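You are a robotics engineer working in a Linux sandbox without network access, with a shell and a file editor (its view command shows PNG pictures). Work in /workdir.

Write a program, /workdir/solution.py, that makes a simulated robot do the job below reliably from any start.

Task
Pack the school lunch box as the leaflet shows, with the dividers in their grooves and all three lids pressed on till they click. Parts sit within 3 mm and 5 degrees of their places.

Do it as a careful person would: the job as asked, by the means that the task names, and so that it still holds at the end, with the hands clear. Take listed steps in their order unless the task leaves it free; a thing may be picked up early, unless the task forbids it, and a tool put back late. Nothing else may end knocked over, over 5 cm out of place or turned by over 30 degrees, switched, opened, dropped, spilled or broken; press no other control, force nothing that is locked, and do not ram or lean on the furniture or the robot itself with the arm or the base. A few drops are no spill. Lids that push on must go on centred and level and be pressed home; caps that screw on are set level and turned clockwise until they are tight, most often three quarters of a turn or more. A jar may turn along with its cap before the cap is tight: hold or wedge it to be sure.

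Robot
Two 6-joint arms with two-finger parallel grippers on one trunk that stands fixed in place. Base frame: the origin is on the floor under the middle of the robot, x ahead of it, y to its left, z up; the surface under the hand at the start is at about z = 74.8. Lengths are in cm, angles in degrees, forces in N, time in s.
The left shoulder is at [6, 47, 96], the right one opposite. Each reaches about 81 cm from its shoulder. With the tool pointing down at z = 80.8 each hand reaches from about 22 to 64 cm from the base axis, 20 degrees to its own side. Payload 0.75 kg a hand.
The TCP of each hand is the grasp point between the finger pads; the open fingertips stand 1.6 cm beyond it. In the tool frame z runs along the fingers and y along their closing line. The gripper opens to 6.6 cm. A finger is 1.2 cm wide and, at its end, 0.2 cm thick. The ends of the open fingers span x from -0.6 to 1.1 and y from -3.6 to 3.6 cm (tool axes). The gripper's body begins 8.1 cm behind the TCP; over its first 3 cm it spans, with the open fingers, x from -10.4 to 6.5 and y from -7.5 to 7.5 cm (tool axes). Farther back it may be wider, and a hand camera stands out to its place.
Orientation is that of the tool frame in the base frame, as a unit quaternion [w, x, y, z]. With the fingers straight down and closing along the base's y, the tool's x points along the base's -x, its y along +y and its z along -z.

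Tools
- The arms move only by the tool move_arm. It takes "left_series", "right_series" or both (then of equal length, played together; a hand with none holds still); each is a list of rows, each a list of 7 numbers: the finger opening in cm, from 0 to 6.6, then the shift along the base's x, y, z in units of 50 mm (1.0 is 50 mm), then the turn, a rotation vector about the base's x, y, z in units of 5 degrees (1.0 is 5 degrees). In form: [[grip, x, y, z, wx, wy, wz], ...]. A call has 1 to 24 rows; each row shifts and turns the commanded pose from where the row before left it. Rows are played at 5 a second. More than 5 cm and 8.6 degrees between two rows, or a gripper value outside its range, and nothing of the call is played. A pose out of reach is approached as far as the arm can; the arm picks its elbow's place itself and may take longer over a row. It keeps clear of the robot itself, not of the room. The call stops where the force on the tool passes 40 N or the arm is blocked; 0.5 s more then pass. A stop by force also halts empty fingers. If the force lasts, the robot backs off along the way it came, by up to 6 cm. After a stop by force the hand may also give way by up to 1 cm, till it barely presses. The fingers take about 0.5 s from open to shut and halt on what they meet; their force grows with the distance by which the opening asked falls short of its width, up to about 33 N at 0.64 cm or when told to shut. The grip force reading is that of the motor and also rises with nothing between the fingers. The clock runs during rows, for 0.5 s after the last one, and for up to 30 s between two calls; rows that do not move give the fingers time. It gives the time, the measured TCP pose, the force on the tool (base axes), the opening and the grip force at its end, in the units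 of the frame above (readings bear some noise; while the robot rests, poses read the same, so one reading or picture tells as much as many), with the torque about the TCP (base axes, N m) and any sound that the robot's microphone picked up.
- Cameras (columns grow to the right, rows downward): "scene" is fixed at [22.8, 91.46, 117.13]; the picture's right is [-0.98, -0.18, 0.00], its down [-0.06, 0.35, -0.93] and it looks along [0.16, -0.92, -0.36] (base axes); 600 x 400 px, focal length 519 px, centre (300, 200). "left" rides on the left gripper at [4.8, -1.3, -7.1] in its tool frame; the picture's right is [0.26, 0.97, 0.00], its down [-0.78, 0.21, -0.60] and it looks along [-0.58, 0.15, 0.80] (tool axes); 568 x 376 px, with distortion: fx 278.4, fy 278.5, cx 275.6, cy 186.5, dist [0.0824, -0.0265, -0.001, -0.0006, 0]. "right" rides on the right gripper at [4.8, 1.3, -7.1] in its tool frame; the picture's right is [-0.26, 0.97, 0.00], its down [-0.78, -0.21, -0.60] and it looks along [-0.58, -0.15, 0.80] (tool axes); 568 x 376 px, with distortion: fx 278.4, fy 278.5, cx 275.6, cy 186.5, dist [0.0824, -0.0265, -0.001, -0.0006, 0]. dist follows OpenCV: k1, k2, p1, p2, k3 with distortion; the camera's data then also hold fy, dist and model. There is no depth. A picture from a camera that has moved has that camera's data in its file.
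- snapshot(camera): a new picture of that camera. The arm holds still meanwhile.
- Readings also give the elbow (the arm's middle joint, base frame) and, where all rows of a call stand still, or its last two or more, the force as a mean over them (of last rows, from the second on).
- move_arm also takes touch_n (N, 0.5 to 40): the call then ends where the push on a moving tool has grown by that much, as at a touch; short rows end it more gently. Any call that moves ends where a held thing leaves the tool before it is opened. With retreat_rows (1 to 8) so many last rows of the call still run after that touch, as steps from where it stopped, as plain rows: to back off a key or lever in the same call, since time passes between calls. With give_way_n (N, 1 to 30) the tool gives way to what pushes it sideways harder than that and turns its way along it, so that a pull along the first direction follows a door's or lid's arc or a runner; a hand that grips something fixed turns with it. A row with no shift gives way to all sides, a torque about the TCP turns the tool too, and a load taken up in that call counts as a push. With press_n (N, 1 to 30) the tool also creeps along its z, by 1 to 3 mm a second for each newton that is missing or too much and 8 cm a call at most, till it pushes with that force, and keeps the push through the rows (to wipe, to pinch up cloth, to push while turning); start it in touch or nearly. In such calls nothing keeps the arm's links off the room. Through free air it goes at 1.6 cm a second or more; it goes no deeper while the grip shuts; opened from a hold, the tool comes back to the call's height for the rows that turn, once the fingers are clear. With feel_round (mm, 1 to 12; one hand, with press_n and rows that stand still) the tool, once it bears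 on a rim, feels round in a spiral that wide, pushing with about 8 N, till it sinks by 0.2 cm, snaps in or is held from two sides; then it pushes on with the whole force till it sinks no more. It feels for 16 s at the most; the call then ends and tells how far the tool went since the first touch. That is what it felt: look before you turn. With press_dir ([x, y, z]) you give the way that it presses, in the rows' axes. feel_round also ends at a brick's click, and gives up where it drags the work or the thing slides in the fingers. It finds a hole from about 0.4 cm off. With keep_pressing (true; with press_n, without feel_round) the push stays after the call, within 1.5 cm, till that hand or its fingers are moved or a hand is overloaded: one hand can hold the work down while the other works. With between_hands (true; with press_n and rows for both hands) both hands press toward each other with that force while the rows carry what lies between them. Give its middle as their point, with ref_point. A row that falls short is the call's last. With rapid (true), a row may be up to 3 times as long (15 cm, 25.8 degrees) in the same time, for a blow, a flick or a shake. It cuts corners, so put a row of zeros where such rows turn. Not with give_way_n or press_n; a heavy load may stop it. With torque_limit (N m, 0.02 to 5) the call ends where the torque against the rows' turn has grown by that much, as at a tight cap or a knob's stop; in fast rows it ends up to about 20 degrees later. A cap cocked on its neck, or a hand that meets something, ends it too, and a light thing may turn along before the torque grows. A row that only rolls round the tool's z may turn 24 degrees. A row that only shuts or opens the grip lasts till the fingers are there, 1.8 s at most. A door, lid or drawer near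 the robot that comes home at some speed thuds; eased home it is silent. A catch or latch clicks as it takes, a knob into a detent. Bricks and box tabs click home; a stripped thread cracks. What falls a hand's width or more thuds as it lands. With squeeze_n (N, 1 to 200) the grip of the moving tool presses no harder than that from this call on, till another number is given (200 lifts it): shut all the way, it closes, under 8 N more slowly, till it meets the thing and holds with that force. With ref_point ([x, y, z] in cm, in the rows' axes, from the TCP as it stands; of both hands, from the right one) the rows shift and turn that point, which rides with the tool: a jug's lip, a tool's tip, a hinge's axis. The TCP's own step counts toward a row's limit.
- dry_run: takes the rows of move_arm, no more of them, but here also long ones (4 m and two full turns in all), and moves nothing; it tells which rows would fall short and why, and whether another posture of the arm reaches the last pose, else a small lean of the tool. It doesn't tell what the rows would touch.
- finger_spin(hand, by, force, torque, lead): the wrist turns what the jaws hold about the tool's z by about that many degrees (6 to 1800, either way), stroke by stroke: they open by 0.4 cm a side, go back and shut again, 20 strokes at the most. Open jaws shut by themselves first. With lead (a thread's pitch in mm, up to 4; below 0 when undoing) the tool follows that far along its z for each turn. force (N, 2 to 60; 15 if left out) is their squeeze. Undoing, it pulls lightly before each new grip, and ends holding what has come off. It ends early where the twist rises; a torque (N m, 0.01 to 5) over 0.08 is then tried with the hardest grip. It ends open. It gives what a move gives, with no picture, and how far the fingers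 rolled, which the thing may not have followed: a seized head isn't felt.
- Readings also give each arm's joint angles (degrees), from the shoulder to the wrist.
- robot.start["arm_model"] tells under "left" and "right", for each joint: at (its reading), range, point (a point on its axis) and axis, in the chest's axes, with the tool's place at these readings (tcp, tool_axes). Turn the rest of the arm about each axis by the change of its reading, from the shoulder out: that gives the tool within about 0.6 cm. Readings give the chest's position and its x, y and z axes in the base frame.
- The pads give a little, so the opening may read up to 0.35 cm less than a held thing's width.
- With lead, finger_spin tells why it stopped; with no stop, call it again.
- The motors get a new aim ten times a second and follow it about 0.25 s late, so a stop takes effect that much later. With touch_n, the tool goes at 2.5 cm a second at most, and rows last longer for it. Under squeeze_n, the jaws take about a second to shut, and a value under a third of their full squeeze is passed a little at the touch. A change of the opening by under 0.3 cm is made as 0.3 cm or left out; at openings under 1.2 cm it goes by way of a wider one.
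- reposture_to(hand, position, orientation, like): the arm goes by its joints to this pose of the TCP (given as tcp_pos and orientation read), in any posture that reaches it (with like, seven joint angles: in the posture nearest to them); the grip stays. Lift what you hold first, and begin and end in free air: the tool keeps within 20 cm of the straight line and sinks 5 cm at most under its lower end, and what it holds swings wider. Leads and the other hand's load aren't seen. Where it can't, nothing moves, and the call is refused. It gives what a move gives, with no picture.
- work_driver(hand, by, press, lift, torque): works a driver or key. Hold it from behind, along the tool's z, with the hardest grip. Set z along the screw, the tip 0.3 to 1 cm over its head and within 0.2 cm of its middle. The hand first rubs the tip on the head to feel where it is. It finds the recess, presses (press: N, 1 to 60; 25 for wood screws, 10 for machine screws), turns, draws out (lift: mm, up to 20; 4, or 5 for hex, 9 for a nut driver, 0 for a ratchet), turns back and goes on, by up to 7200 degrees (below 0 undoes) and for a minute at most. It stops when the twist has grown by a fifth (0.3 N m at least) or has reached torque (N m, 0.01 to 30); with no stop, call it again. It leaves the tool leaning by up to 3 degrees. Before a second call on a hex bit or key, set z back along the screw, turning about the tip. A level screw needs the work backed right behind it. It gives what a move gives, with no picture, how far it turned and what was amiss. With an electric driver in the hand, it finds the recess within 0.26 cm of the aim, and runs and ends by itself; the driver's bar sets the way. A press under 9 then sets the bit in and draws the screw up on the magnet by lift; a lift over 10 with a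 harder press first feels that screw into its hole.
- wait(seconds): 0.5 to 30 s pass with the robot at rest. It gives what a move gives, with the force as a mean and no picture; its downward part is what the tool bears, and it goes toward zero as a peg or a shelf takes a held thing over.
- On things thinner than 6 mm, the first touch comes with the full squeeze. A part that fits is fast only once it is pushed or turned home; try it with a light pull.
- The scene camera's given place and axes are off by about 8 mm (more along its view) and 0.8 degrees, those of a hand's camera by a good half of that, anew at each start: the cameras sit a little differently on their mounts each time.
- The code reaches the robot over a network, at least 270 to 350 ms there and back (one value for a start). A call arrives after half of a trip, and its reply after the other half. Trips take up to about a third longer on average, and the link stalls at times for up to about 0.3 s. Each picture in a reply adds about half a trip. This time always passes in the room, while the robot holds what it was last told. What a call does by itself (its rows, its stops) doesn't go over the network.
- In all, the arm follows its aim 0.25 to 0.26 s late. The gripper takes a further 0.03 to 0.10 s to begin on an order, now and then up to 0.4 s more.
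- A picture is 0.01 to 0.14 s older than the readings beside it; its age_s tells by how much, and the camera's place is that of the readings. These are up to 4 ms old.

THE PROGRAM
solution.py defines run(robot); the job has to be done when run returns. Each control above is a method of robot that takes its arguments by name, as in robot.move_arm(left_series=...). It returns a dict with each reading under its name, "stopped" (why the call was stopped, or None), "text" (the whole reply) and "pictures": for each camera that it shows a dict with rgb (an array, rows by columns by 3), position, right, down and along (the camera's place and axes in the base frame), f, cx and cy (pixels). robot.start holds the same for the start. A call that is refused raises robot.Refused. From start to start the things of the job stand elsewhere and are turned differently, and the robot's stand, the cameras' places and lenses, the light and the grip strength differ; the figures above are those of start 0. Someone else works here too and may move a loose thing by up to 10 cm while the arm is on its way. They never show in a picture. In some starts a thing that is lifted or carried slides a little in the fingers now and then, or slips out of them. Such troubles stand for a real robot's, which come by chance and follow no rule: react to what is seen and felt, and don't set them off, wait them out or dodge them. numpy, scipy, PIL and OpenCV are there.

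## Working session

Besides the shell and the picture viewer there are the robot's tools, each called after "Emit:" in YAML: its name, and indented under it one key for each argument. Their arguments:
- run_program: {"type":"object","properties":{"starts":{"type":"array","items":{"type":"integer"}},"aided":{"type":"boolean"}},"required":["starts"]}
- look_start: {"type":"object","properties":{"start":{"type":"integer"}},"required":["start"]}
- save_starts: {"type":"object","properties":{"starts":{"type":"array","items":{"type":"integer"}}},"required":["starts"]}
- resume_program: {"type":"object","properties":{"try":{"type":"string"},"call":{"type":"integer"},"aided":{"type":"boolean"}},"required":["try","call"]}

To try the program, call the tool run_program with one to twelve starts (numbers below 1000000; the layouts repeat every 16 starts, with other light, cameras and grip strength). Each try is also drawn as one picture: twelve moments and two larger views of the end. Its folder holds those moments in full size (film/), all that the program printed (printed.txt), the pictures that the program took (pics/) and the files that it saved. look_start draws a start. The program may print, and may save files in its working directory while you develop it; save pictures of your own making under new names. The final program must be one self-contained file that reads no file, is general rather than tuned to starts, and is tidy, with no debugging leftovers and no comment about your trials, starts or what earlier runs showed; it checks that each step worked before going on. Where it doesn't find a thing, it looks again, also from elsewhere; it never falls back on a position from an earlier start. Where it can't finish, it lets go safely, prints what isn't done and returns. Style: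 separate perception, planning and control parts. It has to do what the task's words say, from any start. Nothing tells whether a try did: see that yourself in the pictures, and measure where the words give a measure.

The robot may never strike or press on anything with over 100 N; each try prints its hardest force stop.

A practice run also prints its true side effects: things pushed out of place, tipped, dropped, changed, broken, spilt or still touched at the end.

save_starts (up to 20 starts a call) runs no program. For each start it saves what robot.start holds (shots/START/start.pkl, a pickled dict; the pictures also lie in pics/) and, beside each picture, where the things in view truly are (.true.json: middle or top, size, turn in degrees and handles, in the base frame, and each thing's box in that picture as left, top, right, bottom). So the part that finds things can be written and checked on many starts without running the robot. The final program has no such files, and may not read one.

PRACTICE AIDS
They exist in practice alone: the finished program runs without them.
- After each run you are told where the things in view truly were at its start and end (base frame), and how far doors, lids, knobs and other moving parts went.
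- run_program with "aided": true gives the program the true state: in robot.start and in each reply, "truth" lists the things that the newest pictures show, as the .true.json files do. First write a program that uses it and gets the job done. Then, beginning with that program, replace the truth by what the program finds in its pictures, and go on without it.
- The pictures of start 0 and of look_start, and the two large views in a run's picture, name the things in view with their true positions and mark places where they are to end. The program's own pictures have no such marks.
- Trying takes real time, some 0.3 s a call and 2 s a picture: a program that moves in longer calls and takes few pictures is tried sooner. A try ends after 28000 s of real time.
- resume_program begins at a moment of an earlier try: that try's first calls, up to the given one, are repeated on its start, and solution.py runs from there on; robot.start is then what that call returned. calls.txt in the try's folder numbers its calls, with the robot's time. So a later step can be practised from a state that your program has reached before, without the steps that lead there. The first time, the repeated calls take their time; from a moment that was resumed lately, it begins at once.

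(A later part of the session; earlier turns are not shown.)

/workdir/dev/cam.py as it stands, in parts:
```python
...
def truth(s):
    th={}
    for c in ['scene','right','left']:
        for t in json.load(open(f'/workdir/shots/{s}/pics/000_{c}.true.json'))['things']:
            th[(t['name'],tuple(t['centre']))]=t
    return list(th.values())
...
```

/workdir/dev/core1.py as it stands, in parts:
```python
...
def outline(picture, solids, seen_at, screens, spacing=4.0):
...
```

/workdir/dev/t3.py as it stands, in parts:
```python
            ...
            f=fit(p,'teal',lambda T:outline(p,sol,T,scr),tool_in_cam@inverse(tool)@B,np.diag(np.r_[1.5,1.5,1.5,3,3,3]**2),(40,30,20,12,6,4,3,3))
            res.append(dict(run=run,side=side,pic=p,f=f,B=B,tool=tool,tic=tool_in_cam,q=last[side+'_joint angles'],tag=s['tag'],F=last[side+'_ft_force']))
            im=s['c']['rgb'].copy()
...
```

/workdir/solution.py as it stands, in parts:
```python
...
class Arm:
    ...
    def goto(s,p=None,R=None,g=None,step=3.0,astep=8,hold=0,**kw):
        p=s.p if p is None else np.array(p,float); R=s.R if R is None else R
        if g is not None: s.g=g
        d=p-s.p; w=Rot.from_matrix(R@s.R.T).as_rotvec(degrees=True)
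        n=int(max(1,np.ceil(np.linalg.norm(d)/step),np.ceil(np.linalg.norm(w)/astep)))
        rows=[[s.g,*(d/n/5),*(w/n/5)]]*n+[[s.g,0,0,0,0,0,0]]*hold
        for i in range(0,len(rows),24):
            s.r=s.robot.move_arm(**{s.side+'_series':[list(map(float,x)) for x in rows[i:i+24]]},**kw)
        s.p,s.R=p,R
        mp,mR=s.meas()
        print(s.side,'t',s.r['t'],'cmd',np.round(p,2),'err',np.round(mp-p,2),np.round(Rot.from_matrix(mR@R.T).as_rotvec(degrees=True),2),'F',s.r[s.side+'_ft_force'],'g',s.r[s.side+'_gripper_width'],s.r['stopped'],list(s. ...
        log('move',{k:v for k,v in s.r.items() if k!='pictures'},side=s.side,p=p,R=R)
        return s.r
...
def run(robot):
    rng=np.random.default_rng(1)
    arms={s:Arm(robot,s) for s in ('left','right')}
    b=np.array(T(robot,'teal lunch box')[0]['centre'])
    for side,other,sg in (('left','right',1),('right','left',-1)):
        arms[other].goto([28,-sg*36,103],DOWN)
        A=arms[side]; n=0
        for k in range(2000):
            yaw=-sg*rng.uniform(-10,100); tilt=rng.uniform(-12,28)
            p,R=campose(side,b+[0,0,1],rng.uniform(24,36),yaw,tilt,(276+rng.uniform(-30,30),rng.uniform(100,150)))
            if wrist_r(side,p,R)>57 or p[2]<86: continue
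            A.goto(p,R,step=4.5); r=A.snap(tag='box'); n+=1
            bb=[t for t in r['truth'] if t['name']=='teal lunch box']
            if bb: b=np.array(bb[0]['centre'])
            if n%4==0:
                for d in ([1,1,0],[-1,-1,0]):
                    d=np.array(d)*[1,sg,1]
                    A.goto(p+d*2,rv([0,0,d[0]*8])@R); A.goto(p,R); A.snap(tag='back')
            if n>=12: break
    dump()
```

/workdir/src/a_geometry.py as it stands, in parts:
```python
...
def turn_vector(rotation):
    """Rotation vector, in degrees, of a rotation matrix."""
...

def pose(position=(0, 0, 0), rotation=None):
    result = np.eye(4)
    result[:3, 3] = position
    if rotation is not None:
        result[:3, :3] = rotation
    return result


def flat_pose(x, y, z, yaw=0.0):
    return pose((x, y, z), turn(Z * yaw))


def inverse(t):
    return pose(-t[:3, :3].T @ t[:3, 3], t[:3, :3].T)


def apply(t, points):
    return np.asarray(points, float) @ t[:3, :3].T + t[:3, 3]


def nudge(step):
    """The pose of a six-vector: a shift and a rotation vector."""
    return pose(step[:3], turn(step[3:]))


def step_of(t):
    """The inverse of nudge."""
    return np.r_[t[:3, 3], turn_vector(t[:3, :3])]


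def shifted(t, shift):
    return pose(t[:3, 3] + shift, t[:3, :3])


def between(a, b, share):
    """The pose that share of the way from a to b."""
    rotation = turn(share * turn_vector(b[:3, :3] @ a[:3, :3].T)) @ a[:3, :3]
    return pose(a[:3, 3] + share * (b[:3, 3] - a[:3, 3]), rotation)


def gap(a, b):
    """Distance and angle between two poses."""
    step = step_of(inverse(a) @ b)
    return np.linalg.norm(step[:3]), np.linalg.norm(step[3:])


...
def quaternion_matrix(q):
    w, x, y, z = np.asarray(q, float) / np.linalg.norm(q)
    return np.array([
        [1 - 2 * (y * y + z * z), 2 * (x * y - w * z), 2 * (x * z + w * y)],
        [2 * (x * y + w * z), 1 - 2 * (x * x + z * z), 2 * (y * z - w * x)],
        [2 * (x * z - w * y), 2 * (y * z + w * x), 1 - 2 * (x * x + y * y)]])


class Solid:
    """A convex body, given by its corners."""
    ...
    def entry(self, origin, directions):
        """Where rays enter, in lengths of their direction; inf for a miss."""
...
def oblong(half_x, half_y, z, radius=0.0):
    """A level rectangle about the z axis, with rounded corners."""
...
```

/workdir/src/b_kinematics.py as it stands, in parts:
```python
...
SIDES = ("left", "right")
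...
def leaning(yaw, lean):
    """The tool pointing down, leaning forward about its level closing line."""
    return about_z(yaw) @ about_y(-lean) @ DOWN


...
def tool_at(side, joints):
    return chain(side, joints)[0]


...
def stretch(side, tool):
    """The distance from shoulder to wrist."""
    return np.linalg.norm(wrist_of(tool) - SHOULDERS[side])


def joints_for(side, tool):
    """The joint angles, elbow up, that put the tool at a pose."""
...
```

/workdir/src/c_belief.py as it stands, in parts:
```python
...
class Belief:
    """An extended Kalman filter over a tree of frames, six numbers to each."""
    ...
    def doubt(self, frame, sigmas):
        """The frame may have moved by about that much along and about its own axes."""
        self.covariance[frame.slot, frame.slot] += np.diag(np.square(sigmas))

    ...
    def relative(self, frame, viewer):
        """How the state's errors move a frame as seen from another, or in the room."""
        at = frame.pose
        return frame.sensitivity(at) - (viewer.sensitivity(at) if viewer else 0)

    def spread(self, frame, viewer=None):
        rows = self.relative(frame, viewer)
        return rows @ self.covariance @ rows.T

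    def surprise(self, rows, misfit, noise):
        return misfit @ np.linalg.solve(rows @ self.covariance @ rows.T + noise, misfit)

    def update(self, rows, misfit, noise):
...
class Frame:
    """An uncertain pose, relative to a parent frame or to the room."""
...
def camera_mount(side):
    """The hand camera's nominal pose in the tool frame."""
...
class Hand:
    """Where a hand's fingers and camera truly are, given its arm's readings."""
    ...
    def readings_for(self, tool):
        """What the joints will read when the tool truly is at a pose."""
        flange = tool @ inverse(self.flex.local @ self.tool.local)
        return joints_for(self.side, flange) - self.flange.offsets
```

```bash
cd /workdir && cat > src/d_pictures.py <<'EOF'


# =============================================================================
# Perception: fitting outlines to pictures
# =============================================================================
class Picture:
    """A picture with its lens model."""

    def __init__(self, data):
        self.rgb = np.asarray(data["rgb"])[..., :3].astype(np.float32)
        self.size = np.array(self.rgb.shape[1::-1])
        self.focal = np.array([data["f"], data.get("fy", data["f"])], float)
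        self.centre = np.array([data["cx"], data["cy"]], float) - 0.5
        self.lens = np.array(data.get("dist", np.zeros(5)), float)
        u, _, vt = np.linalg.svd(np.stack([data["right"], data["down"], data["along"]], 1))
        self.given = pose(data["position"], u @ vt)
        self.masks = {}

    def pixels(self, points):
        """Where points in the camera's frame show."""
        flat = points[..., :2] / np.maximum(points[..., 2:], 0.05)
        x, y = flat[..., 0], flat[..., 1]
        k1, k2, p1, p2, _ = self.lens
        r2 = np.minimum(x * x + y * y, 2.5)
        gain = 1 + k1 * r2 + k2 * r2 * r2
        bent = np.stack([x * gain + 2 * p1 * x * y + p2 * (r2 + 2 * x * x),
                         y * gain + 2 * p2 * x * y + p1 * (r2 + 2 * y * y)], -1)
        return bent * self.focal + self.centre

    def rays(self, pixels):
        """Directions in the camera's frame, of unit depth."""
        flat = (np.asarray(pixels, float) - self.centre) / self.focal
        depth = np.ones_like(flat[..., :1])
        for _ in range(4):
            flat = flat + (pixels - self.pixels(np.concatenate([flat, depth], -1))) / self.focal / 1.04
        return np.concatenate([flat, depth], -1)

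    def inside(self, pixels, margin=3):
        return ((pixels > margin) & (pixels < self.size - 1 - margin)).all(-1)

    def mask(self, colour):
        if colour not in self.masks:
            smooth = cv2.GaussianBlur(self.rgb, (0, 0), 0.8)
            self.masks[colour] = colour(*np.moveaxis(smooth, -1, 0)).astype(np.float32)
        return self.masks[colour]


def sample(image, pixels):
    return map_coordinates(image, [pixels[..., 1], pixels[..., 0]], order=1, mode="nearest")


def hidden(rays, depths, screens):
    """Which rays meet a screen before that depth. A screen is (the camera's pose in its frame, solids)."""
    result = np.zeros(rays.shape[:-1], bool)
    for camera, solids in screens:
        directions = rays @ camera[:3, :3].T
        for solid in solids:
            result |= solid.entry(camera[:3, 3], directions) < depths
    return result


def silhouette(picture, solids, seen, spacing=4.0):
    """Evenly spaced points on the solids' outlines, and the outlines' directions there."""
    points, tangents = [np.zeros((0, 3))], [np.zeros((0, 3))]
    for solid in solids:
        corners = apply(seen, solid.corners)
        flat = corners[:, :2] / np.maximum(corners[:, 2:], 0.5)
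        order = cv2.convexHull(flat.astype(np.float32), returnPoints=False).ravel()
        a, b = order, np.roll(order, -1)
        ahead = (corners[a, 2] > 0.5) & (corners[b, 2] > 0.5)
        if not ahead.any():
            continue
        a, b = a[ahead], b[ahead]
        lengths = np.linalg.norm(flat[a] - flat[b], axis=1) * picture.focal[0]
        ends = np.cumsum(lengths)
        at = np.arange(spacing / 2, min(ends[-1], 2e4), spacing)
        edge = np.searchsorted(ends, at)
        share = 1 - (ends[edge] - at) / lengths[edge]
        a, b = a[edge], b[edge]
        share = share * corners[a, 2] / (share * corners[a, 2] + (1 - share) * corners[b, 2])
        tangents.append(solid.corners[b] - solid.corners[a])
        points.append(solid.corners[a] + share[:, None] * tangents[-1])
    return np.vstack(points), np.vstack(tangents)


def in_view(picture, points, tangents, solids, seen, screens):
    """Those outline points that nothing hides, with their pixels and outward normals."""
    ahead = apply(seen, points)
    pixels = picture.pixels(ahead)
    along = picture.pixels(apply(seen, points + 1e-3 * tangents)) - pixels
    normals = np.c_[along[:, 1], -along[:, 0]] / (np.linalg.norm(along, axis=1, keepdims=True) + 1e-12)
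    keep = np.flatnonzero(picture.inside(pixels))
    beyond = picture.rays(pixels[keep, None] + normals[keep, None] * np.array([[0.7], [3.0]]))
    keep = keep[~hidden(beyond, np.inf, [(inverse(seen), solids)]).any(1)]
    around = picture.rays(pixels[keep, None] + 4 * np.array([[1, 0], [-1, 0], [0, 1], [0, -1]]))
    keep = keep[~hidden(around, ahead[keep, 2:] - 0.15, screens).any(1)]
    return points[keep], pixels[keep], normals[keep]


def find_edges(picture, colour, pixels, normals, reach):
    """How far along each normal the colour ends, to a fraction of a pixel; nan where it doesn't."""
    offsets = np.arange(-reach - 3, reach + 3.01)
    inside = sample(picture.mask(colour), pixels[:, None] + normals[:, None] * offsets[:, None])
    count = len(offsets) - 6
    drop = sum(inside[:, k:k + count] - inside[:, 6 - k:6 - k + count] for k in range(3)) / 3
    best = np.argmax(drop - 0.3 * np.abs(offsets[3:-3]) / reach, 1)
    edge = offsets[3:-3][best]
    across = np.arange(-3, 3.01, 0.5)
    beside = np.c_[-normals[:, 1], normals[:, 0]][:, None, None] * np.array([[-1.2], [0], [1.2]])
    for _ in range(2):
        line = pixels[:, None] + normals[:, None] * (edge[:, None] + across)[..., None]
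        shades = np.stack([sample(picture.rgb[..., c], line[:, :, None] + beside).mean(2) for c in range(3)], -1)
        near, far = shades[:, 1:4].mean(1, keepdims=True), shades[:, -4:-1].mean(1, keepdims=True)
        cover = ((shades - far) * (near - far)).sum(-1) / (((near - far) ** 2).sum(-1) + 1e-6)
        edge = edge + np.clip(np.clip(cover, 0, 1)[:, 2:-2].sum(1) / 2 - 2.25, -1, 1)
    return np.where(drop[np.arange(len(best)), best] > 0.55, edge, np.nan)


def edge_slopes(picture, seen, points, normals):
    """How far outline points move along their normals for a step of the pose."""
    pixels = picture.pixels(apply(seen, points))
    moved = [picture.pixels(apply(seen @ nudge(1e-3 * step), points)) for step in np.eye(6)]
    return np.stack([((other - pixels) * normals).sum(1) * 1e3 for other in moved], 1)


class Fit:
    """The pose, in the camera's frame, at which an outline best lies on the edges of its colour."""

    def __init__(self, picture, colour, outline, guess, spread):
        self.pose, self.expected, self.matched = guess, 0, 0
        self.information, self.pull = np.zeros((6, 6)), np.zeros(6)
        points, _, normals = outline(guess)
        if len(points) < 8:
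            return
        slopes = edge_slopes(picture, guess, points, normals)
        widest = 2.5 * np.sqrt(np.percentile(((slopes @ spread) * slopes).sum(1), 80))
        prior = np.linalg.inv(spread)
        for reach in [r for r in (36, 26, 18, 12, 8) if r < 1.4 * widest] + [6, 4, 3, 3]:
            self.refine(picture, colour, outline, reach, prior, step_of(inverse(guess) @ self.pose))

    def refine(self, picture, colour, outline, reach, prior, so_far):
        points, pixels, normals = outline(self.pose)
        self.expected, self.matched = len(points), 0
        if len(points) < 8:
            return
        edges = find_edges(picture, colour, pixels, normals, reach)
        found = np.isfinite(edges)
        slopes, edges = edge_slopes(picture, self.pose, points[found], normals[found]), edges[found]
        step, scale = np.zeros(6), max(reach / 4, 0.75)
        for tolerance in np.array([3, 3, 1, 1, 1, 1]) * scale:
            weights = 0.3 / scale ** 2 / (1 + ((edges - slopes @ step) / tolerance) ** 2) ** 2
            self.information = slopes.T @ (slopes * weights[:, None])
            step = np.linalg.solve(self.information + prior, slopes.T @ (weights * edges) - prior @ so_far)
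        misses = edges - slopes @ step
        self.pose, self.pull = self.pose @ nudge(step), slopes.T @ (weights * misses)
        self.matched = int((np.abs(misses) < 1.5).sum())

    @property
    def share(self):
        return self.matched / max(self.expected, 1)

    def measurement(self, guess):
        """Rows and values of unit noise that measure the step from a guess to the true pose."""
        values, vectors = np.linalg.eigh(self.information)
        roots, vectors = np.sqrt(values[values > 1e-4]), vectors[:, values > 1e-4]
        rows = (vectors * roots).T
        return rows, rows @ step_of(inverse(guess) @ self.pose) + vectors.T @ self.pull / roots
EOF
cat > src/g_control.py <<'EOF'


# =============================================================================
# Control
# =============================================================================
class Joints:
    """Sag and friction of an arm's soft joints, learnt from where the arm comes to rest."""
    STIFFNESS = np.array([1.0, 2.0, 2.0, 0.4, 0.6, 0.3])

    def __init__(self):
        friction = np.array([0.2, 1.3, 0.65, 0.22, 0.36, 0.35])
        self.terms = np.c_[np.zeros(6), friction]
        self.spread = np.array([np.diag([0.4, 0.25 * f]) ** 2 for f in friction])

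    def sag(self, angles):
        return self.terms[:, 0] + [0, 1.6 * np.sin((angles[1] + UPPER_ARM_BEND) * DEG), 0, 0, 0, 0]

    def aim(self, angles, senses):
        """The command under which joints that turn in those senses arrive at those angles."""
        return angles - self.sag(angles) + self.terms[:, 1] * senses

    def learn(self, misses, senses, travel):
        for j in range(6):
            self.spread[j, 0, 0] += 0.03 ** 2 + 0.2 ** 2 * min(travel / 40, 1)
            if senses[j]:
                row = np.array([1, -senses[j]])
                gain = self.spread[j] @ row / (row @ self.spread[j] @ row + 0.1 ** 2)
                self.terms[j] += gain * np.clip(misses[j], -1, 1)
                self.spread[j] -= np.outer(gain, row @ self.spread[j])


class Arm:
    """Moves one hand to true poses."""

    def __init__(self, robot, hand):
        self.robot, self.hand, self.side = robot, hand, hand.side
        self.joints = Joints()
        self.grip = OPEN
        self.read(robot.start)
        self.command = self.resting_command()

    @property
    def pose(self):
        return self.hand.tool.pose

    def read(self, reply):
        self.reply = reply
        self.hand.read(pose(reply[self.side + "_tcp_pos"], quaternion_matrix(reply[self.side + "_orientation"])))
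        self.hand.opening = reply[self.side + "_gripper_width"]

    def resting_command(self):
        return tool_at(self.side, self.joints.aim(self.hand.flange.readings, 0))

    def play(self, commands, **options):
        """Send commanded poses as rows; tells why they were stopped, if so."""
        rows = []
        for command in commands:
            shift = command[:3, 3] - self.command[:3, 3]
            rotation = turn_vector(command[:3, :3] @ self.command[:3, :3].T)
            count = int(max(np.linalg.norm(shift) / 4.5, np.linalg.norm(rotation) / 8)) + 1
            rows += [[float(self.grip), *map(float, np.r_[shift, rotation] / 5 / count)]] * count
            self.command = command
        for first in range(0, len(rows), 24):
            self.read(self.robot.move_arm(**{self.side + "_series": rows[first:first + 24]}, **options))
            if self.reply["stopped"]:
                self.command = self.resting_command()
                return self.reply["stopped"]
        return None

    def follow(self, path, free=True, **options):
        """Go along true poses, a row to each, making up for sag and friction."""
        start = self.hand.flange.readings
        anchor, senses, commands = start.copy(), np.zeros(6), []
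        for tool in path:
            angles = self.hand.readings_for(tool)
            moving = np.abs(angles - anchor) > [0.04, 0.07, 0.15, 0.12, 0.12, 0.2]
            senses[moving], anchor[moving] = np.sign(angles - anchor)[moving], angles[moving]
            commands.append(tool_at(self.side, self.joints.aim(angles, senses)))
        commands += [commands[-1]] * 3 + [tool_at(self.side, self.joints.aim(angles, 0))]
        stopped = self.play(commands, **options)
        if free and not stopped:
            self.joints.learn(self.hand.flange.readings - angles, senses, np.linalg.norm(angles - start))
        return stopped

    def go(self, target, pace=1.0, **options):
        """Go straight to a pose, by so many cm a row."""
        start = self.pose
        distance, angle = gap(start, target)
        count = int(max(distance / pace, angle / (2.5 * pace))) + 1
        return self.follow([between(start, target, k / count) for k in range(1, count + 1)], **options)

    def set_grip(self, opening, **options):
        self.grip = opening
        return self.play([self.command] * 3, **options)
EOF
```

```text
(no output)
```

```bash
cd /workdir && cat > dev/lab.py <<'EOF'


import pickle, time
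np.set_printoptions(precision=2, suppress=True, linewidth=200)
LOG = []
NOTES = open('notes.txt', 'w')
def note(*a, show=False):
    print(*a, file=NOTES); NOTES.flush()
    if show: print(*a)
def dump(): pickle.dump(LOG, open('log.pkl', 'wb'))
def teal(r, g, b):
    return ((np.minimum(g, b * 1.15) - r) / (g + 12) > 0.2) & (b < g * 1.35) & (g > 18)
def dark(r, g, b):
    top = np.maximum(np.maximum(r, g), b); low = np.minimum(np.minimum(r, g), b)
    return (top < 100) & (top - low < 14 + .15 * top)
FL = np.array([[.96,0,1.6],[-.07,0,1.6],[-1.57,.38,-3],[.96,.07,1.6],[1.91,1.96,-3]])
def finger_lines(w):
    P=[];Tn=[]
    for sg in (1,-1):
        V=FL.copy(); V[:,1]=sg*(V[:,1]+w/2)
        for a,b,ts in [(0,1,np.linspace(.25,.75,8)),(1,2,np.linspace(.05,.8,24)),(4,3,np.linspace(.45,.95,20))]:
            P.append(V[a]+ts[:,None]*(V[b]-V[a])); Tn.append(np.tile((V[b]-V[a])*-sg,(len(ts),1)))
    return np.vstack(P),np.vstack(Tn)
def fingers(w):
    out=[]
    for sg in (1,-1):
        for V in ([[.96,0,1.6],[-.07,0,1.6],[.96,.07,1.6],[-.07,.07,1.6],[-2.39,.59,-5.5],[2.45,.5,-5.5],[2.1,2.35,-3.9],[-1.9,2.35,-3.9]],
                  list(itertools.product([-2,3.05],[.1,2.9],[-5.15,-7.5]))+[[2.1,2.9,-4.3],[2.1,.1,-4.3]]):
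            V=np.array(V,float); V[:,1]=sg*(V[:,1]+w/2); out.append(Solid(V))
    return out
BOXS = [Solid(oblong(7.8,10.8,4.6,.6),oblong(7.8,10.8,.3,.6),oblong(7.6,10.6,0,.6)),Solid(oblong(8.2,11.2,3.75,.1),oblong(8.2,11.2,3.45,.1))]
class Lab:
    def __init__(s, robot):
        s.robot=robot; s.belief=Belief(); s.hands={k:Hand(s.belief,k) for k in SIDES}; s.arms={k:Arm(robot,s.hands[k]) for k in SIDES}
        s.truth={}; s.take(robot.start); s.pics={k:[] for k in SIDES}
        b=s.T('teal lunch box'); s.box=Frame(s.belief,None,flat_pose(*b['centre'][:2],74.8,b['yaw']+90),[.03,.03,.02,.1,.1,.15])
    def take(s,r):
        names={t['name'] for t in r.get('truth',[])}
        for n in names: s.truth[n]=[t for t in r['truth'] if t['name']==n]
    def T(s,name,k=0): return s.truth[name][k]
    def foot(s,name,k=0):
        t=s.T(name,k); return flat_pose(*t['centre'][:2],t['foot_top_z'][0],t['yaw'])
    def snap(s,side,tag,fit=False):
        r=s.robot.snapshot(camera=side); s.take(r); c=r['pictures'][side]; p=Picture(c); h=s.hands[side]
        keep=h.flange.readings.copy(); h.flange.readings=joints_for(side,p.given@inverse(camera_mount(side)))
        s.belief.doubt(h.flex,[.04,.04,.04,.07,.07,.07])
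        if fit:
            b=s.T('teal lunch box'); P=flat_pose(*b['centre'][:2],74.8,b['yaw']+90)
            if gap(P,s.box.pose)[0]>.4 or gap(P,s.box.pose)[1]>1.5:
                note('box moved',P[:3,3],show=True); s.box.local=P; s.belief.doubt(s.box,[.05,.05,0,0,0,.4])
            guess=inverse(h.camera.pose)@s.box.pose; scr=[(h.camera.local,fingers(h.opening))]
            f=Fit(p,teal,lambda T:in_view(p,*silhouette(p,BOXS,T),BOXS,T,scr),guess,s.belief.spread(s.box,h.camera)+np.diag([.1,.1,.1,.3,.3,.3])**2)
            rows,val=f.measurement(guess); noise=np.eye(len(val))+rows@np.diag([.03,.03,.03,.1,.1,.1])**2@rows.T
            J=rows@s.belief.relative(s.box,h.camera)
            note('fit',side,f.matched,f.expected,step_of(inverse(guess)@f.pose),'chi %.1f'%s.belief.surprise(J,val,noise))
            if f.share>.5: s.belief.update(J,val,noise)
        if h.opening>6.5: s.pics[side].append(c)
        LOG.append(dict(tag=tag,side=side,r=r,cam=h.camera.pose,tool=h.tool.pose,opening=h.opening,box=s.box.pose,other=s.hands['left' if side=='right' else 'right'].tool.pose))
        h.flange.readings=keep
        return p
    def mount(s,side):
        h=s.hands[side]; c=dict(s.pics[side][0]); c['rgb']=np.sort([x['rgb'] for x in s.pics[side]],0)[-2]
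        p=Picture(c); P,Tn=finger_lines(6.61); guess=inverse(h.camera.local)
        f=Fit(p,dark,lambda T:in_view(p,P,Tn,[],T,[]),guess,s.belief.spread(h.tool,h.camera)+np.diag([.15,.15,.15,.1,.1,.1])**2)
        rows,val=f.measurement(guess); noise=np.eye(len(val))+rows@np.diag([.01,.01,.02,.03,.03,.03])**2@rows.T
        J=rows@s.belief.relative(h.tool,h.camera)
        note('mount',side,f.matched,f.expected,'chi %.1f'%s.belief.surprise(J,val,noise)); s.belief.update(J,val,noise)
        note('  offsets',h.flange.offsets,'tool',step_of(h.tool.local),'mount',step_of(inverse(camera_mount(side))@h.camera.local))
    def aimed(s,side,target,dist,yaw,lean,px=(276,110)):
        M=s.hands[side].camera.local; d=np.array([(px[0]-276)/278,(px[1]-186)/278,1]); d/=np.linalg.norm(d); R=leaning(yaw,lean)
        return pose(np.array(target)-R@apply(M,d*dist),R)
    def go(s,side,T,pace=3.0,tag='',**kw):
        A=s.arms[side]; st=A.go(T,pace,**kw); e=step_of(inverse(pose(T[:3,3]))@A.pose@inverse(pose(rotation=T[:3,:3])))
        note('go',side,tag,'t',A.reply['t'],T[:3,3],'err',e,'q',A.hand.flange.readings-A.hand.readings_for(T),'F',A.reply[side+'_ft_force'],'g',A.hand.opening,st or '',[l for l in A.reply['text'].split('\n') if 'sound' in l or 'heard' in l or 'click' in l] or '')
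        return st
    def shot(s,side,target,dist,yaw,lean,tag,fit=False,px=(276,110),low=83.):
        T=s.aimed(side,target,dist,yaw,lean,px); q=joints_for(side,T)
        if stretch(side,T)>57.5 or T[2,3]<low or abs(q[5])>165 or q[4]<15: note('skip',tag); return False
        s.go(side,T); s.snap(side,tag,fit); return True
    def park(s,side):
        sg=1 if side=='left' else -1; s.go(side,pose([28,sg*38,103],leaning(-sg*20,0)))
    def calibrate(s,side,n=6):
        sg=1 if side=='left' else -1; k=0
        for dist,yaw,lean in [(34,-40,10),(26,-10,5),(26,-85,10),(30,-60,-10),(24,-50,25),(32,-5,22),(27,-30,-5),(30,-100,20),(33,-70,25),(34,-45,25),(30,-30,28),(30,-55,20)]:
            k+=s.shot(side,s.box.pose[:3,3]+[0,0,1],dist,yaw*sg,lean,'box',True,(276,125),86)
            if k==4 and len(s.pics[side])==4: s.mount(side)
            if k>=n: break
        note('  offsets',s.hands[side].flange.offsets,'tool',step_of(s.hands[side].tool.local),'joints',s.arms[side].joints.terms.T)
    def sync(s,side):
        A=s.arms[side]; T=A.command; R=T[:3,:3]; from scipy.spatial.transform import Rotation as Ro; q=Ro.from_matrix(R).as_quat()[[3,0,1,2]]
        A.read(s.robot.reposture_to(hand=side,position=[float(v) for v in T[:3,3]],orientation=[float(v) for v in q],like=A.reply[side+'_joint angles']))
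        note('sync',side,A.reply['t'],A.hand.flange.readings-joints_for(side,T),A.reply['stopped'])
EOF
cat > dev/x1.py <<'EOF'
def run(robot):
    L=Lab(robot)
    try: work(L)
    finally: dump()
def work(L):
    for side in SIDES: L.sync(side)
    L.park('right'); L.calibrate('left')
    b=L.box.pose[:3,3]
    # grooves
    for tg,dist,yaw,lean in [((7.5,3.5,2),15,0,10),((7.5,-3.5,2),15,-20,15),((0,10.5,2),14,60,0),((0,-10.5,2),17,-90,20),((-7.5,3.5,2),15,-150,-20),((0,10.5,3),14,-90,0),((-7.5,3.5,3),13,0,0)]:
        L.shot('left',b+tg,dist,yaw,lean,'groove',low=81.5)
    # leaflet
    for y,z in [(10,9),(0,9),(12,17),(2,17),(-8,17),(-8,9)]:
        tg=b+[20+z*.59,y,z]
        for dist in (17,21,25):
            if L.shot('left',tg,dist,-10 if y>0 else -25,28,'leaflet',px=(276,120),low=84): break
    L.go('left',shifted(L.arms['left'].pose,[-12,5,5]))
    for name,k in [('long divider',0),('short divider',0),('lunch box lid',0)]:
        c=np.array(L.T(name,k)['centre'])
        for dist,yaw,lean in [(19,0,10),(20,-60,10),(20,70,0),(16,-140,0),(20,20,25)]:
            L.shot('left',c,dist*(1.35 if 'lid' in name else .8 if 'short' in name else 1),yaw,lean,name)
    L.park('left'); L.calibrate('right')
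    for y,z in [(-12,9),(-12,17),(-4,13)]:
        tg=b+[20+z*.59,y,z]
        for dist in (17,21,25):
            if L.shot('right',tg,dist,20,28,'leaflet',px=(276,120),low=84): break
    L.go('right',shifted(L.arms['right'].pose,[-12,-5,5]))
    for name,k in [('freezer block',0),('purple snack pot',0),('yellow snack pot',0),('yellow pot lid',0),('satsuma',0),('chocolate muffin',0),('sandwich quarter',0)]:
        c=np.array(L.T(name,k)['centre'])
        for dist,yaw,lean in [(17,20,0),(19,-30,25),(19,80,25)]:
            L.shot('right',c,dist*(1.15 if 'free' in name else 1),yaw,lean,name)
    # grippers
    L.go('right',pose([30,-16,90],leaning(0,0)))
    for yaw in (0,90):
        L.go('right',pose([30,-16,90],leaning(yaw,0)))
        L.shot('left',[30,-16,97],36,-90,50,'gripper',px=(276,150))
    L.park('left'); L.park('right')
EOF
cat > dev/build.sh <<'EOF'
#!/bin/bash
# usage: build.sh exp.py
cd /workdir
cat src/a_geometry.py src/b_kinematics.py src/c_belief.py src/d_pictures.py src/g_control.py dev/lab.py "$@" > solution.py && python3 -m py_compile solution.py && rm -rf __pycache__
EOF
chmod +x dev/build.sh; dev/build.sh dev/x1.py
```

```text
(no output)
```

Emit:
run_program:
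  starts: [14,4,6]
  aided: true

```text
start 14: the program ran to its end; ended at 280 s after 128 calls; force stops 0; side effects: none; picture: runs/007_start14/film.png
truly, at the start (base frame, cm): teal lunch box middle [46.2, 13.8, 77.1], turned -90.0 degrees; long divider middle [34.7, 48.8, 78.0], turned 0.0 degrees; short divider middle [34.4, 34.6, 78.0], turned 0.0 degrees; long divider middle [39.0, 48.8, 78.0], turned 0.0 degrees; short divider middle [38.7, 34.6, 78.0], turned 0.0 degrees; freezer block middle [57.5, -10.4, 76.8], turned 0.0 degrees; sandwich quarter middle [32.0, 4.0, 76.2], turned 111.0 degrees; sandwich quarter middle [33.2, -23.9, 77.4], turned 79.0 degrees; purple snack pot middle [49.0, -6.4, 78.5], turned -90.0 degrees; yellow snack pot middle [49.0, -16.2, 78.5], turned -90.0 degrees; satsuma middle [41.6, -11.9, 78.0], turned -90.0 degrees; chocolate muffin middle [41.6, -20.5, 78.3], turned -90.0 degrees; purple pot lid middle [57.5, -26.0, 76.6], turned -90.0 degrees; yellow pot lid middle [32.4, -14.4, 76.6], turned 111.0 degrees; lunch box lid middle [51.4, 43.8, 78.5], turned -90.0 degrees; grey snack board middle [46.2, -16.2, 75.4], turned -90.0 degrees
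truly, at the end (base frame, cm): teal lunch box middle [46.2, 13.8, 77.1], turned -90.0 degrees; long divider middle [34.7, 48.8, 78.0], turned 0.0 degrees; short divider middle [34.4, 34.2, 78.0], turned 0.0 degrees; long divider middle [39.0, 48.8, 78.0], turned 0.0 degrees; short divider middle [38.7, 34.6, 78.0], turned 0.0 degrees; freezer block middle [57.5, -10.4, 76.8], turned 0.0 degrees; sandwich quarter middle [32.0, 4.0, 76.2], turned 111.0 degrees; sandwich quarter middle [33.2, -23.9, 77.4], turned 79.0 degrees; purple snack pot middle [49.0, -6.4, 78.5], turned -90.0 degrees; yellow snack pot middle [49.0, -16.2, 78.5], turned -90.0 degrees; satsuma middle [41.6, -11.9, 78.0], turned -90.0 degrees; chocolate muffin middle [41.6, -20.5, 78.3], turned -90.0 degrees; purple pot lid middle [57.5, -26.0, 76.6], turned -90.0 degrees; yellow pot lid middle [32.4, -14.4, 76.6], turned 111.0 degrees; lunch box lid middle [51.4, 43.8, 78.5], turned -90.0 degrees; white draining board middle [46.2, 43.8, 76.0], turned -90.0 degrees

start 4: the program ran to its end; ended at 270 s after 139 calls; force stops 0; side effects: none; picture: runs/007_start4/film.png
truly, at the start (base frame, cm): teal lunch box middle [46.2, 3.8, 77.1], turned -90.0 degrees; long divider middle [34.1, 40.5, 78.0], turned 1.0 degrees; short divider middle [34.2, 26.3, 78.0], turned 1.0 degrees; long divider middle [38.4, 40.6, 78.0], turned 1.0 degrees; short divider middle [38.5, 26.4, 78.0], turned 1.0 degrees; freezer block middle [57.5, -20.4, 76.8], turned 0.0 degrees; sandwich quarter middle [35.2, -15.7, 77.4], turned -90.0 degrees; sandwich quarter middle [35.2, -36.7, 77.4], turned -90.0 degrees; purple snack pot middle [49.0, -16.4, 78.5], turned -90.0 degrees; yellow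 snack pot middle [49.0, -26.2, 78.5], turned -90.0 degrees; satsuma middle [32.8, -26.1, 78.0], turned 17.0 degrees; chocolate muffin middle [32.7, -7.7, 77.1], turned 171.0 degrees; purple pot lid middle [57.5, -36.0, 76.6], turned -90.0 degrees; yellow pot lid middle [49.0, -36.0, 76.6], turned -90.0 degrees; lunch box lid middle [51.0, 35.9, 78.5], turned -89.0 degrees; grey snack board middle [46.2, -26.2, 75.4], turned -90.0 degrees
truly, at the end (base frame, cm): teal lunch box middle [46.2, 3.8, 77.1], turned -90.0 degrees; long divider middle [34.1, 40.5, 78.0], turned 1.0 degrees; short divider middle [34.2, 26.3, 78.0], turned 1.0 degrees; long divider middle [38.4, 40.6, 78.0], turned 1.0 degrees; short divider middle [38.5, 26.4, 78.0], turned 1.0 degrees; freezer block middle [57.5, -20.4, 76.8], turned 0.0 degrees; sandwich quarter middle [35.2, -15.7, 77.4], turned -90.0 degrees; sandwich quarter middle [35.2, -36.7, 77.4], turned -90.0 degrees; purple snack pot middle [49.0, -16.4, 78.5], turned -90.0 degrees; yellow snack pot middle [49.0, -26.2, 78.5], turned -90.0 degrees; satsuma middle [32.8, -26.1, 78.0], turned 17.0 degrees; chocolate muffin middle [32.7, -7.7, 77.1], turned 171.0 degrees; purple pot lid middle [57.5, -36.0, 76.6], turned -90.0 degrees; yellow pot lid middle [49.0, -36.0, 76.6], turned -90.0 degrees; lunch box lid middle [51.0, 35.9, 78.5], turned -89.0 degrees; white draining board middle [45.8, 35.8, 76.0], turned -89.0 degrees

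start 6: the program ran to its end; ended at 248 s after 134 calls; force stops 0; side effects: none; picture: runs/007_start6/film.png
truly, at the start (base frame, cm): teal lunch box middle [46.2, 3.8, 77.1], turned -90.0 degrees; long divider middle [33.8, 41.2, 78.0], turned 3.0 degrees; short divider middle [34.2, 27.0, 78.0], turned 3.0 degrees; long divider middle [38.1, 41.4, 78.0], turned 3.0 degrees; short divider middle [38.5, 27.2, 78.0], turned 3.0 degrees; freezer block middle [57.5, -20.4, 76.8], turned 0.0 degrees; sandwich quarter middle [33.4, -12.9, 77.4], turned 52.0 degrees; sandwich quarter middle [32.7, -39.5, 77.4], turned 34.0 degrees; purple snack pot middle [49.0, -16.4, 78.5], turned -90.0 degrees; yellow snack pot middle [49.0, -26.2, 78.5], turned -90.0 degrees; satsuma middle [33.7, -23.9, 78.0], turned -122.0 degrees; chocolate muffin middle [41.6, -30.5, 78.3], turned -90.0 degrees; purple pot lid middle [57.5, -36.0, 76.6], turned -90.0 degrees; yellow pot lid middle [49.0, -36.0, 76.6], turned -90.0 degrees; lunch box lid middle [50.8, 37.0, 78.5], turned -87.0 degrees; white draining board middle [45.6, 36.8, 76.0], turned -87.0 degrees
truly, at the end (base frame, cm): teal lunch box middle [44.3, 0.3, 77.1], turned -87.0 degrees; long divider middle [33.8, 41.2, 78.0], turned 3.0 degrees; short divider middle [34.2, 27.0, 78.0], turned 3.0 degrees; long divider middle [38.1, 41.4, 78.0], turned 3.0 degrees; short divider middle [38.5, 27.2, 78.0], turned 3.0 degrees; freezer block middle [57.5, -20.4, 76.8], turned 0.0 degrees; sandwich quarter middle [33.4, -12.9, 77.4], turned 52.0 degrees; sandwich quarter middle [32.7, -39.5, 77.4], turned 34.0 degrees; purple snack pot middle [49.0, -16.4, 78.5], turned -90.0 degrees; yellow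 snack pot middle [49.0, -26.2, 78.5], turned -90.0 degrees; satsuma middle [33.7, -23.9, 78.0], turned -122.0 degrees; chocolate muffin middle [41.6, -30.5, 78.3], turned -90.0 degrees; purple pot lid middle [57.5, -36.0, 76.6], turned -90.0 degrees; yellow pot lid middle [49.0, -36.0, 76.6], turned -90.0 degrees; lunch box lid middle [50.8, 37.0, 78.5], turned -87.0 degrees; lunch box leaflet middle [74.2, 3.8, 88.1], turned -90.0 degrees
box moved [44.3  0.3 74.8]
```

```bash
cd /workdir; cut -c1-230 runs/007_start14/notes.txt | head -75; grep -n "box moved" -B6 -A3 runs/007_start6/notes.txt | cut -c1-200
```

```text
sync left 0.9 [ 0.03  0.68  0.02  0.   -0.01  0.03] None
sync right 1.9 [ 0.01  1.15  0.23  0.03 -0.14  0.01] None
go right  t 6.0 [ 28. -38. 103.] err [-0.23 -0.06 -0.6  -0.54  1.07  0.04] q [ 0.15  0.48  0.77 -0.09 -0.07  0.13] F [-10.0, -3.1, -6.5] g 6.59  
go left  t 8.8 [35.   20.22 97.89] err [ 0.08  0.22 -0.49  0.69  0.59 -0.13] q [0.3  0.63 0.08 0.04 0.19 0.42] F [-4.6, 5.6, -4.6] g 6.59  
fit left 124 136 [ 0.25 -0.12  0.79  0.76 -1.62 -1.43] chi 2.3
go left  t 11.7 [38.94 13.46 92.14] err [-0.32 -0.08 -0.31  0.18  0.19  0.16] q [-0.36  0.05  0.52  0.03 -0.28 -0.55] F [8.6, -11.4, 0.9] g 6.59  
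fit left 191 200 [-0.01 -0.34 -0.11  0.   -0.76 -0.1 ] chi 3.1
go left  t 16.0 [43.62 22.46 91.46] err [ 0.02 -0.15 -0.04  0.16  0.26 -0.14] q [-0.15  0.38 -0.52  0.05  0.44 -0.11] F [-1.1, 0.7, -3.8] g 6.59  
fit left 155 158 [-0.19  0.02 -0.08  0.1   0.03  0.03] chi 1.2
go left  t 19.2 [42.28 15.95 97.41] err [-0.03 -0.08 -0.04 -0.37 -0.2   0.21] q [-0.01 -0.25  0.45 -0.18 -0.58 -0.26] F [8.5, -9.6, 2.6] g 6.59  
fit left 190 190 [ 0.05 -0.01  0.03  0.07 -0.39  0.05] chi 2.6
mount left 83 104 chi 0.6
  offsets [ 1.08  0.19 -0.17 -2.39  1.02  0.6 ] tool [-0.04  0.04 -0.01  0.    0.01  0.  ] mount [ 0.31  0.19  0.58  0.06  0.13 -0.21]
go left  t 22.5 [37.81 21.17 87.42] err [-0.15  0.53  0.36 -0.04 -0.43 -0.1 ] q [ 0.51 -1.25  1.   -0.14 -0.04  0.78] F [-7.5, 6.9, -0.5] g 6.59  
fit left 125 134 [-0.1  -0.1   0.01 -0.12  0.08 -0.2 ] chi 1.4
go left  t 26.1 [29.97 12.65 93.57] err [-0.11 -0.35 -0.32  0.45  0.11  0.08] q [-0.43  0.96 -0.69  0.13  0.37 -0.47] F [0.8, -2.7, -2.8] g 6.59  
fit left 169 171 [-0.12 -0.2   0.06 -0.22  0.06 -0.08] chi 3.0
  offsets [ 1.25  0.14 -0.14 -2.58  1.1   0.89] tool [-0.07  0.03  0.03 -0.05  0.    0.  ] joints [[-0.01  0.57  0.42 -0.09  0.21  0.05]
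 [ 0.17  1.09  0.51  0.22  0.37  0.13]]
go left  t 29.8 [51.58 16.75 83.82] err [ 0.07 -0.08  0.16 -0.29 -0.37  0.32] q [-0.03 -0.2   0.1   0.06 -0.33 -0.41] F [2.9, -1.4, -0.6] g 6.59  
go left  t 32.5 [50.95 10.71 83.61] err [ 0.07 -0.15  0.16 -0.19 -0.15 -0.14] q [-0.05  0.03 -0.35 -0.08  0.06  0.14] F [10.5, -10.2, 0.4] g 6.59  
go left  t 36.8 [46.34 23.64 83.15] err [ 0.01  0.06 -0.06 -0.03  0.36 -0.31] q [ 0.16  0.19 -0.21 -0.24  0.32  0.6 ] F [9.3, -5.7, -1.2] g 6.59  
go left  t 43.9 [45.45  7.9  84.86] err [-0.05  0.05  0.39  0.13 -0.35  0.02] q [-0.12 -0.59  0.25  0.45  0.06 -0.36] F [0.4, -1.5, -1.3] g 6.59  
go left  t 48.0 [36.96 16.94 83.94] err [ 0.   -0.12 -0.12 -0.28 -0.04 -0.31] q [-0.03  0.1   0.09 -0.01 -0.53  0.11] F [1.4, -3.0, -1.4] g 6.59  
go left  t 51.9 [45.74 24.81 84.15] err [ 0.09  0.1  -0.18  0.02  0.14  0.4 ] q [ 0.19  0.31 -0.14 -0.06 -0.04 -0.18] F [10.3, -6.5, -0.9] g 6.59  
go left  t 56.5 [38.54 16.94 83.22] err [-0.25  0.03 -0.09  0.07  0.21 -0.14] q [-0.15 -0.12  0.41 -0.11 -0.09  0.05] F [-0.4, 0.6, -2.4] g 6.59  
go left  t 60.5 [65.42 23.98 90.71] err [-0.37 -0.08 -0.02 -0.13  0.23 -0.22] q [-0.13 -0.68  1.23 -0.25 -0.4   0.1 ] F [-6.0, 1.7, -1.0] g 6.59  
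skip leaflet
go left  t 63.3 [62.71 16.47 93.24] err [-0.05 -0.02 -0.04  0.12  0.12  0.01] q [-0.06  0.05 -0.07  0.08  0.18 -0.08] F [10.4, -5.5, 1.5] g 6.59  
skip leaflet
skip leaflet
skip leaflet
skip leaflet
skip leaflet
skip leaflet
skip leaflet
skip leaflet
skip leaflet
skip leaflet
skip leaflet
skip leaflet
go left  t 66.4 [50.67 21.45 98.2 ] err [ 0.3  -0.01  0.01  0.27  0.21  0.11] q [ 0.12  0.63 -1.04  0.1   0.73  0.04] F [-1.9, 0.1, -2.5] g 6.59  
go left  t 70.4 [30.56 47.86 88.45] err [-0.01  0.23  0.04 -0.08 -0.35 -0.06] q [ 0.72 -0.26  0.18 -0.35 -0.26  1.01] F [-9.9, 0.1, -1.0] g 6.59  
go left  t 74.1 [31.48 52.31 89.31] err [ 0.27 -0.09 -0.14  0.15  0.73  0.33] q [-0.7   0.93 -0.71  0.55  0.18 -1.41] F [7.7, 2.4, -0.5] g 6.59  
go left  t 79.8 [34.78 45.99 89.94] err [-0.    0.1   0.04  0.04  0.23  0.03] q [ 0.18  0.08 -0.18  0.04  0.32  0.13] F [1.8, -1.3, 0.5] g 6.59  
go left  t 84.1 [35.21 50.07 86.22] err [ -0.26  -0.97   0.91  -0.41  -0.38 -41.21] q [  -1.57   -1.87    0.1    -0.67    1.57 -319.94] F [0.7, -0.5, 6.2] g 6.59  
go left  t 92.6 [28.09 45.29 87.72] err [ -0.68  -0.89  -0.24  16.47   4.75 -36.96] q [-4.38 -0.94  1.62  3.4   0.24 33.71] F [-6.3, 2.8, -2.9] g 6.59  
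go left  t 96.3 [32.19 34.03 85.2 ] err [  0.29  -1.01  -0.08   6.32  -1.46 -37.59] q [-1.47  0.65 -0.38  0.7  -1.54 36.08] F [5.3, -4.8, -1.3] g 6.59  
go left  t 100.2 [32.53 36.54 85.88] err [  0.13  -0.32   0.44   1.2   -7.35 -35.76] q [ 0.98 -1.02  0.52 -3.57 -0.78 40.09] F [-0.7, 0.7, 0.2] g 6.59  
go left  t 108.5 [34.6  33.24 86.22] err [  0.05  -0.47  -0.37   0.87   0.79 -36.64] q [-1.18  1.3  -0.87  0.9   0.48 34.89] F [3.2, -2.0, 0.2] g 6.59  
go left  t 117.2 [34.25 34.92 83.23] err [ -0.42   0.03  -0.33  -1.91   1.54 -34.22] q [ 1.03  0.69 -0.04 -2.82  0.71 37.29] F [-3.7, 2.1, -4.7] g 6.59  
go left  t 120.3 [30.33 32.43 84.93] err [  3.23   1.78  -1.69 -28.91   0.01 136.39] q [ 22.07  10.82 -15.52 -40.73  10.38 276.08] F [-8.4, 5.4, 2.7] g 6.59  
go left  t 129.0 [43.89 42.22 94.65] err [   0.54   -0.72   -4.02    1.36  -18.14 -169.85] q [  6.84  14.8  -11.22 -15.83  14.83 184.73] F [-13.6, 0.4, -1.9] g 6.59  
go left  t 134.3 [45.83 50.04 95.8 ] err [ -0.11  -2.56  -2.05  -3.66  -6.84 -30.61] q [-0.37  1.27  3.47 -7.53 -3.44 34.54] F [6.7, 0.7, 2.5] g 6.59  
go left  t 142.0 [51.27 38.46 96.96] err [  0.14  -2.06  -0.88   7.77  -8.86 -28.93] q [ -5.86  -4.32   9.14   8.61 -13.12  20.48] F [8.9, -3.3, 2.6] g 6.59  
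go left  t 149.1 [53.07 46.75 91.93] err [  0.28  -3.02  -0.28   3.23   7.76 -53.04] q [  -6.03    5.11   -7.57    5.58    8.42 -313.97] F [-16.2, 2.5, -1.7] g 6.59  
go left  t 157.4 [40.34 37.96 93.09] err [  0.45  -3.16  -1.36  18.16  -3.57 -50.39] q [ -2.51  -0.3    6.05   5.59 -15.5   44.21] F [-3.0, 2.8, -2.4] g 6.59  
go left  t 162.0 [ 28.  38. 103.] err [  0.37  -3.28  -1.32  -9.52  -7.46 -51.18] q [  1.26  -0.95   4.11 -10.07  -9.39  54.72] F [-1.6, 1.3, 3.0] g 6.59  
skip box
skip box
skip box
skip box
go right  t 167.0 [38.48  6.52 87.25] err [ 0.2  -0.06 -0.19 -0.16  0.2   0.04] q [-0.25  0.41 -0.46  0.29  0.25 -0.43] F [5.7, 9.4, -0.8] g 6.59  
fit right 101 142 [-0.27  0.22 -0.03 -1.49 -1.26  3.51] chi 1.0
skip box
skip box
skip box
go right  t 170.0 [38.26 -1.57 93.18] err [-0.28 -0.18  0.31  0.06 -0.03  0.17] q [ 0.1  -0.79  0.71  0.04  0.03 -0.08] F [0.9, 1.9, -1.0] g 6.59  
fit right 145 155 [-0.09 -0.16 -0.08 -0.52 -0.47  0.1 ] chi 3.9
go right  t 172.9 [31.78  2.78 93.77] err [ 0.06  0.1  -0.12  0.08  0.22 -0.09] q [-0.09  0.31 -0.31  0.27  0.01 -0.07] F [-4.9, -9.3, -4.1] g 6.59  
fit right 125 132 [-0.13  0.19  0.2   0.25 -0.15 -0.11] chi 5.1
go right  t 175.7 [31.37  7.59 90.39] err [-0.01  0.12  0.32  0.38 -0.25 -0.33] q [ 0.13 -0.12 -0.28 -0.3   0.14  0.54] F [-1.4, -1.9, 1.1] g 6.59  
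fit right 151 159 [-0.02 -0.1  -0.02 -0.18 -0.12 -0.15] chi 1.6
mount right 97 104 chi 5.1
  offsets [-0.45 -0.41  0.74  1.3  -0.56  2.57] tool [ 0.05  0.04 -0.06  0.07 -0.    0.01] mount [-0.23  0.18  0.39 -0.03 -0.15  0.41]
59-go left  t 97.8 [45.93 42.82 95.25] err [  4.92 -28.65  -7.73  13.42  18.97  40.31] q [-32.82  59.29 -87.9    4.02  45.31 -78.73] F [-4.1, 3.2, 1.9] g 6.6  
60-go left  t 99.4 [50.5  32.37 96.29] err [  0.35 -18.2   -8.78  -7.72  11.88 -88.59] q [-16.12  43.95 -62.73  -5.33  30.53  71.46] F [-4.3, 3.6, 2.3] g 6.6  
61-go left  t 103.6 [52.24 39.25 91.26] err [ -1.92 -19.67  -3.83  17.67   0.08  92.19] q [ -23.38   27.12  -39.82    2.85   28.24 -116.07] F [-24.1, 16.0, -2.2] g 6.6  
62-go left  t 107.7 [40.39 31.82 92.74] err [  9.72 -20.35  -6.36  -7.47  36.68 -20.37] q [  -1.56   66.46 -103.53  -35.92   57.92   34.12] F [5.9, -4.1, 3.0] g 6.6  
63-go left  t 109.3 [ 28.  38. 103.] err [ 22.08 -26.5  -16.72   0.98  12.4   19.1 ] q [ -13.79   89.25 -101.15   -8.42   21.12  -34.58] F [6.3, -4.5, 2.0] g 6.6  
64-go right  t 113.6 [34.99 -2.62 97.89] err [-0.28  0.09 -0.28 -0.46  0.31  0.02] q [ 0.32  0.3  -0.03 -0.02  0.3   0.29] F [-1.3, -2.2, -4.1] g 6.6  
65:box moved [44.3  0.3 74.8]
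66-fit right 128 142 [-0.73  0.49  0.58  1.87  1.34 -1.93] chi 1.8
67-skip box
68-go right  t 117.0 [42.17 -7.98 91.43] err [ 0.15  0.02 -0.04  0.18 -0.04 -0.27] q [-0.13  0.15 -0.16  0.1  -0.15  0.1 ] F [5.6, 5.7, 0.5] g 6.6  
```

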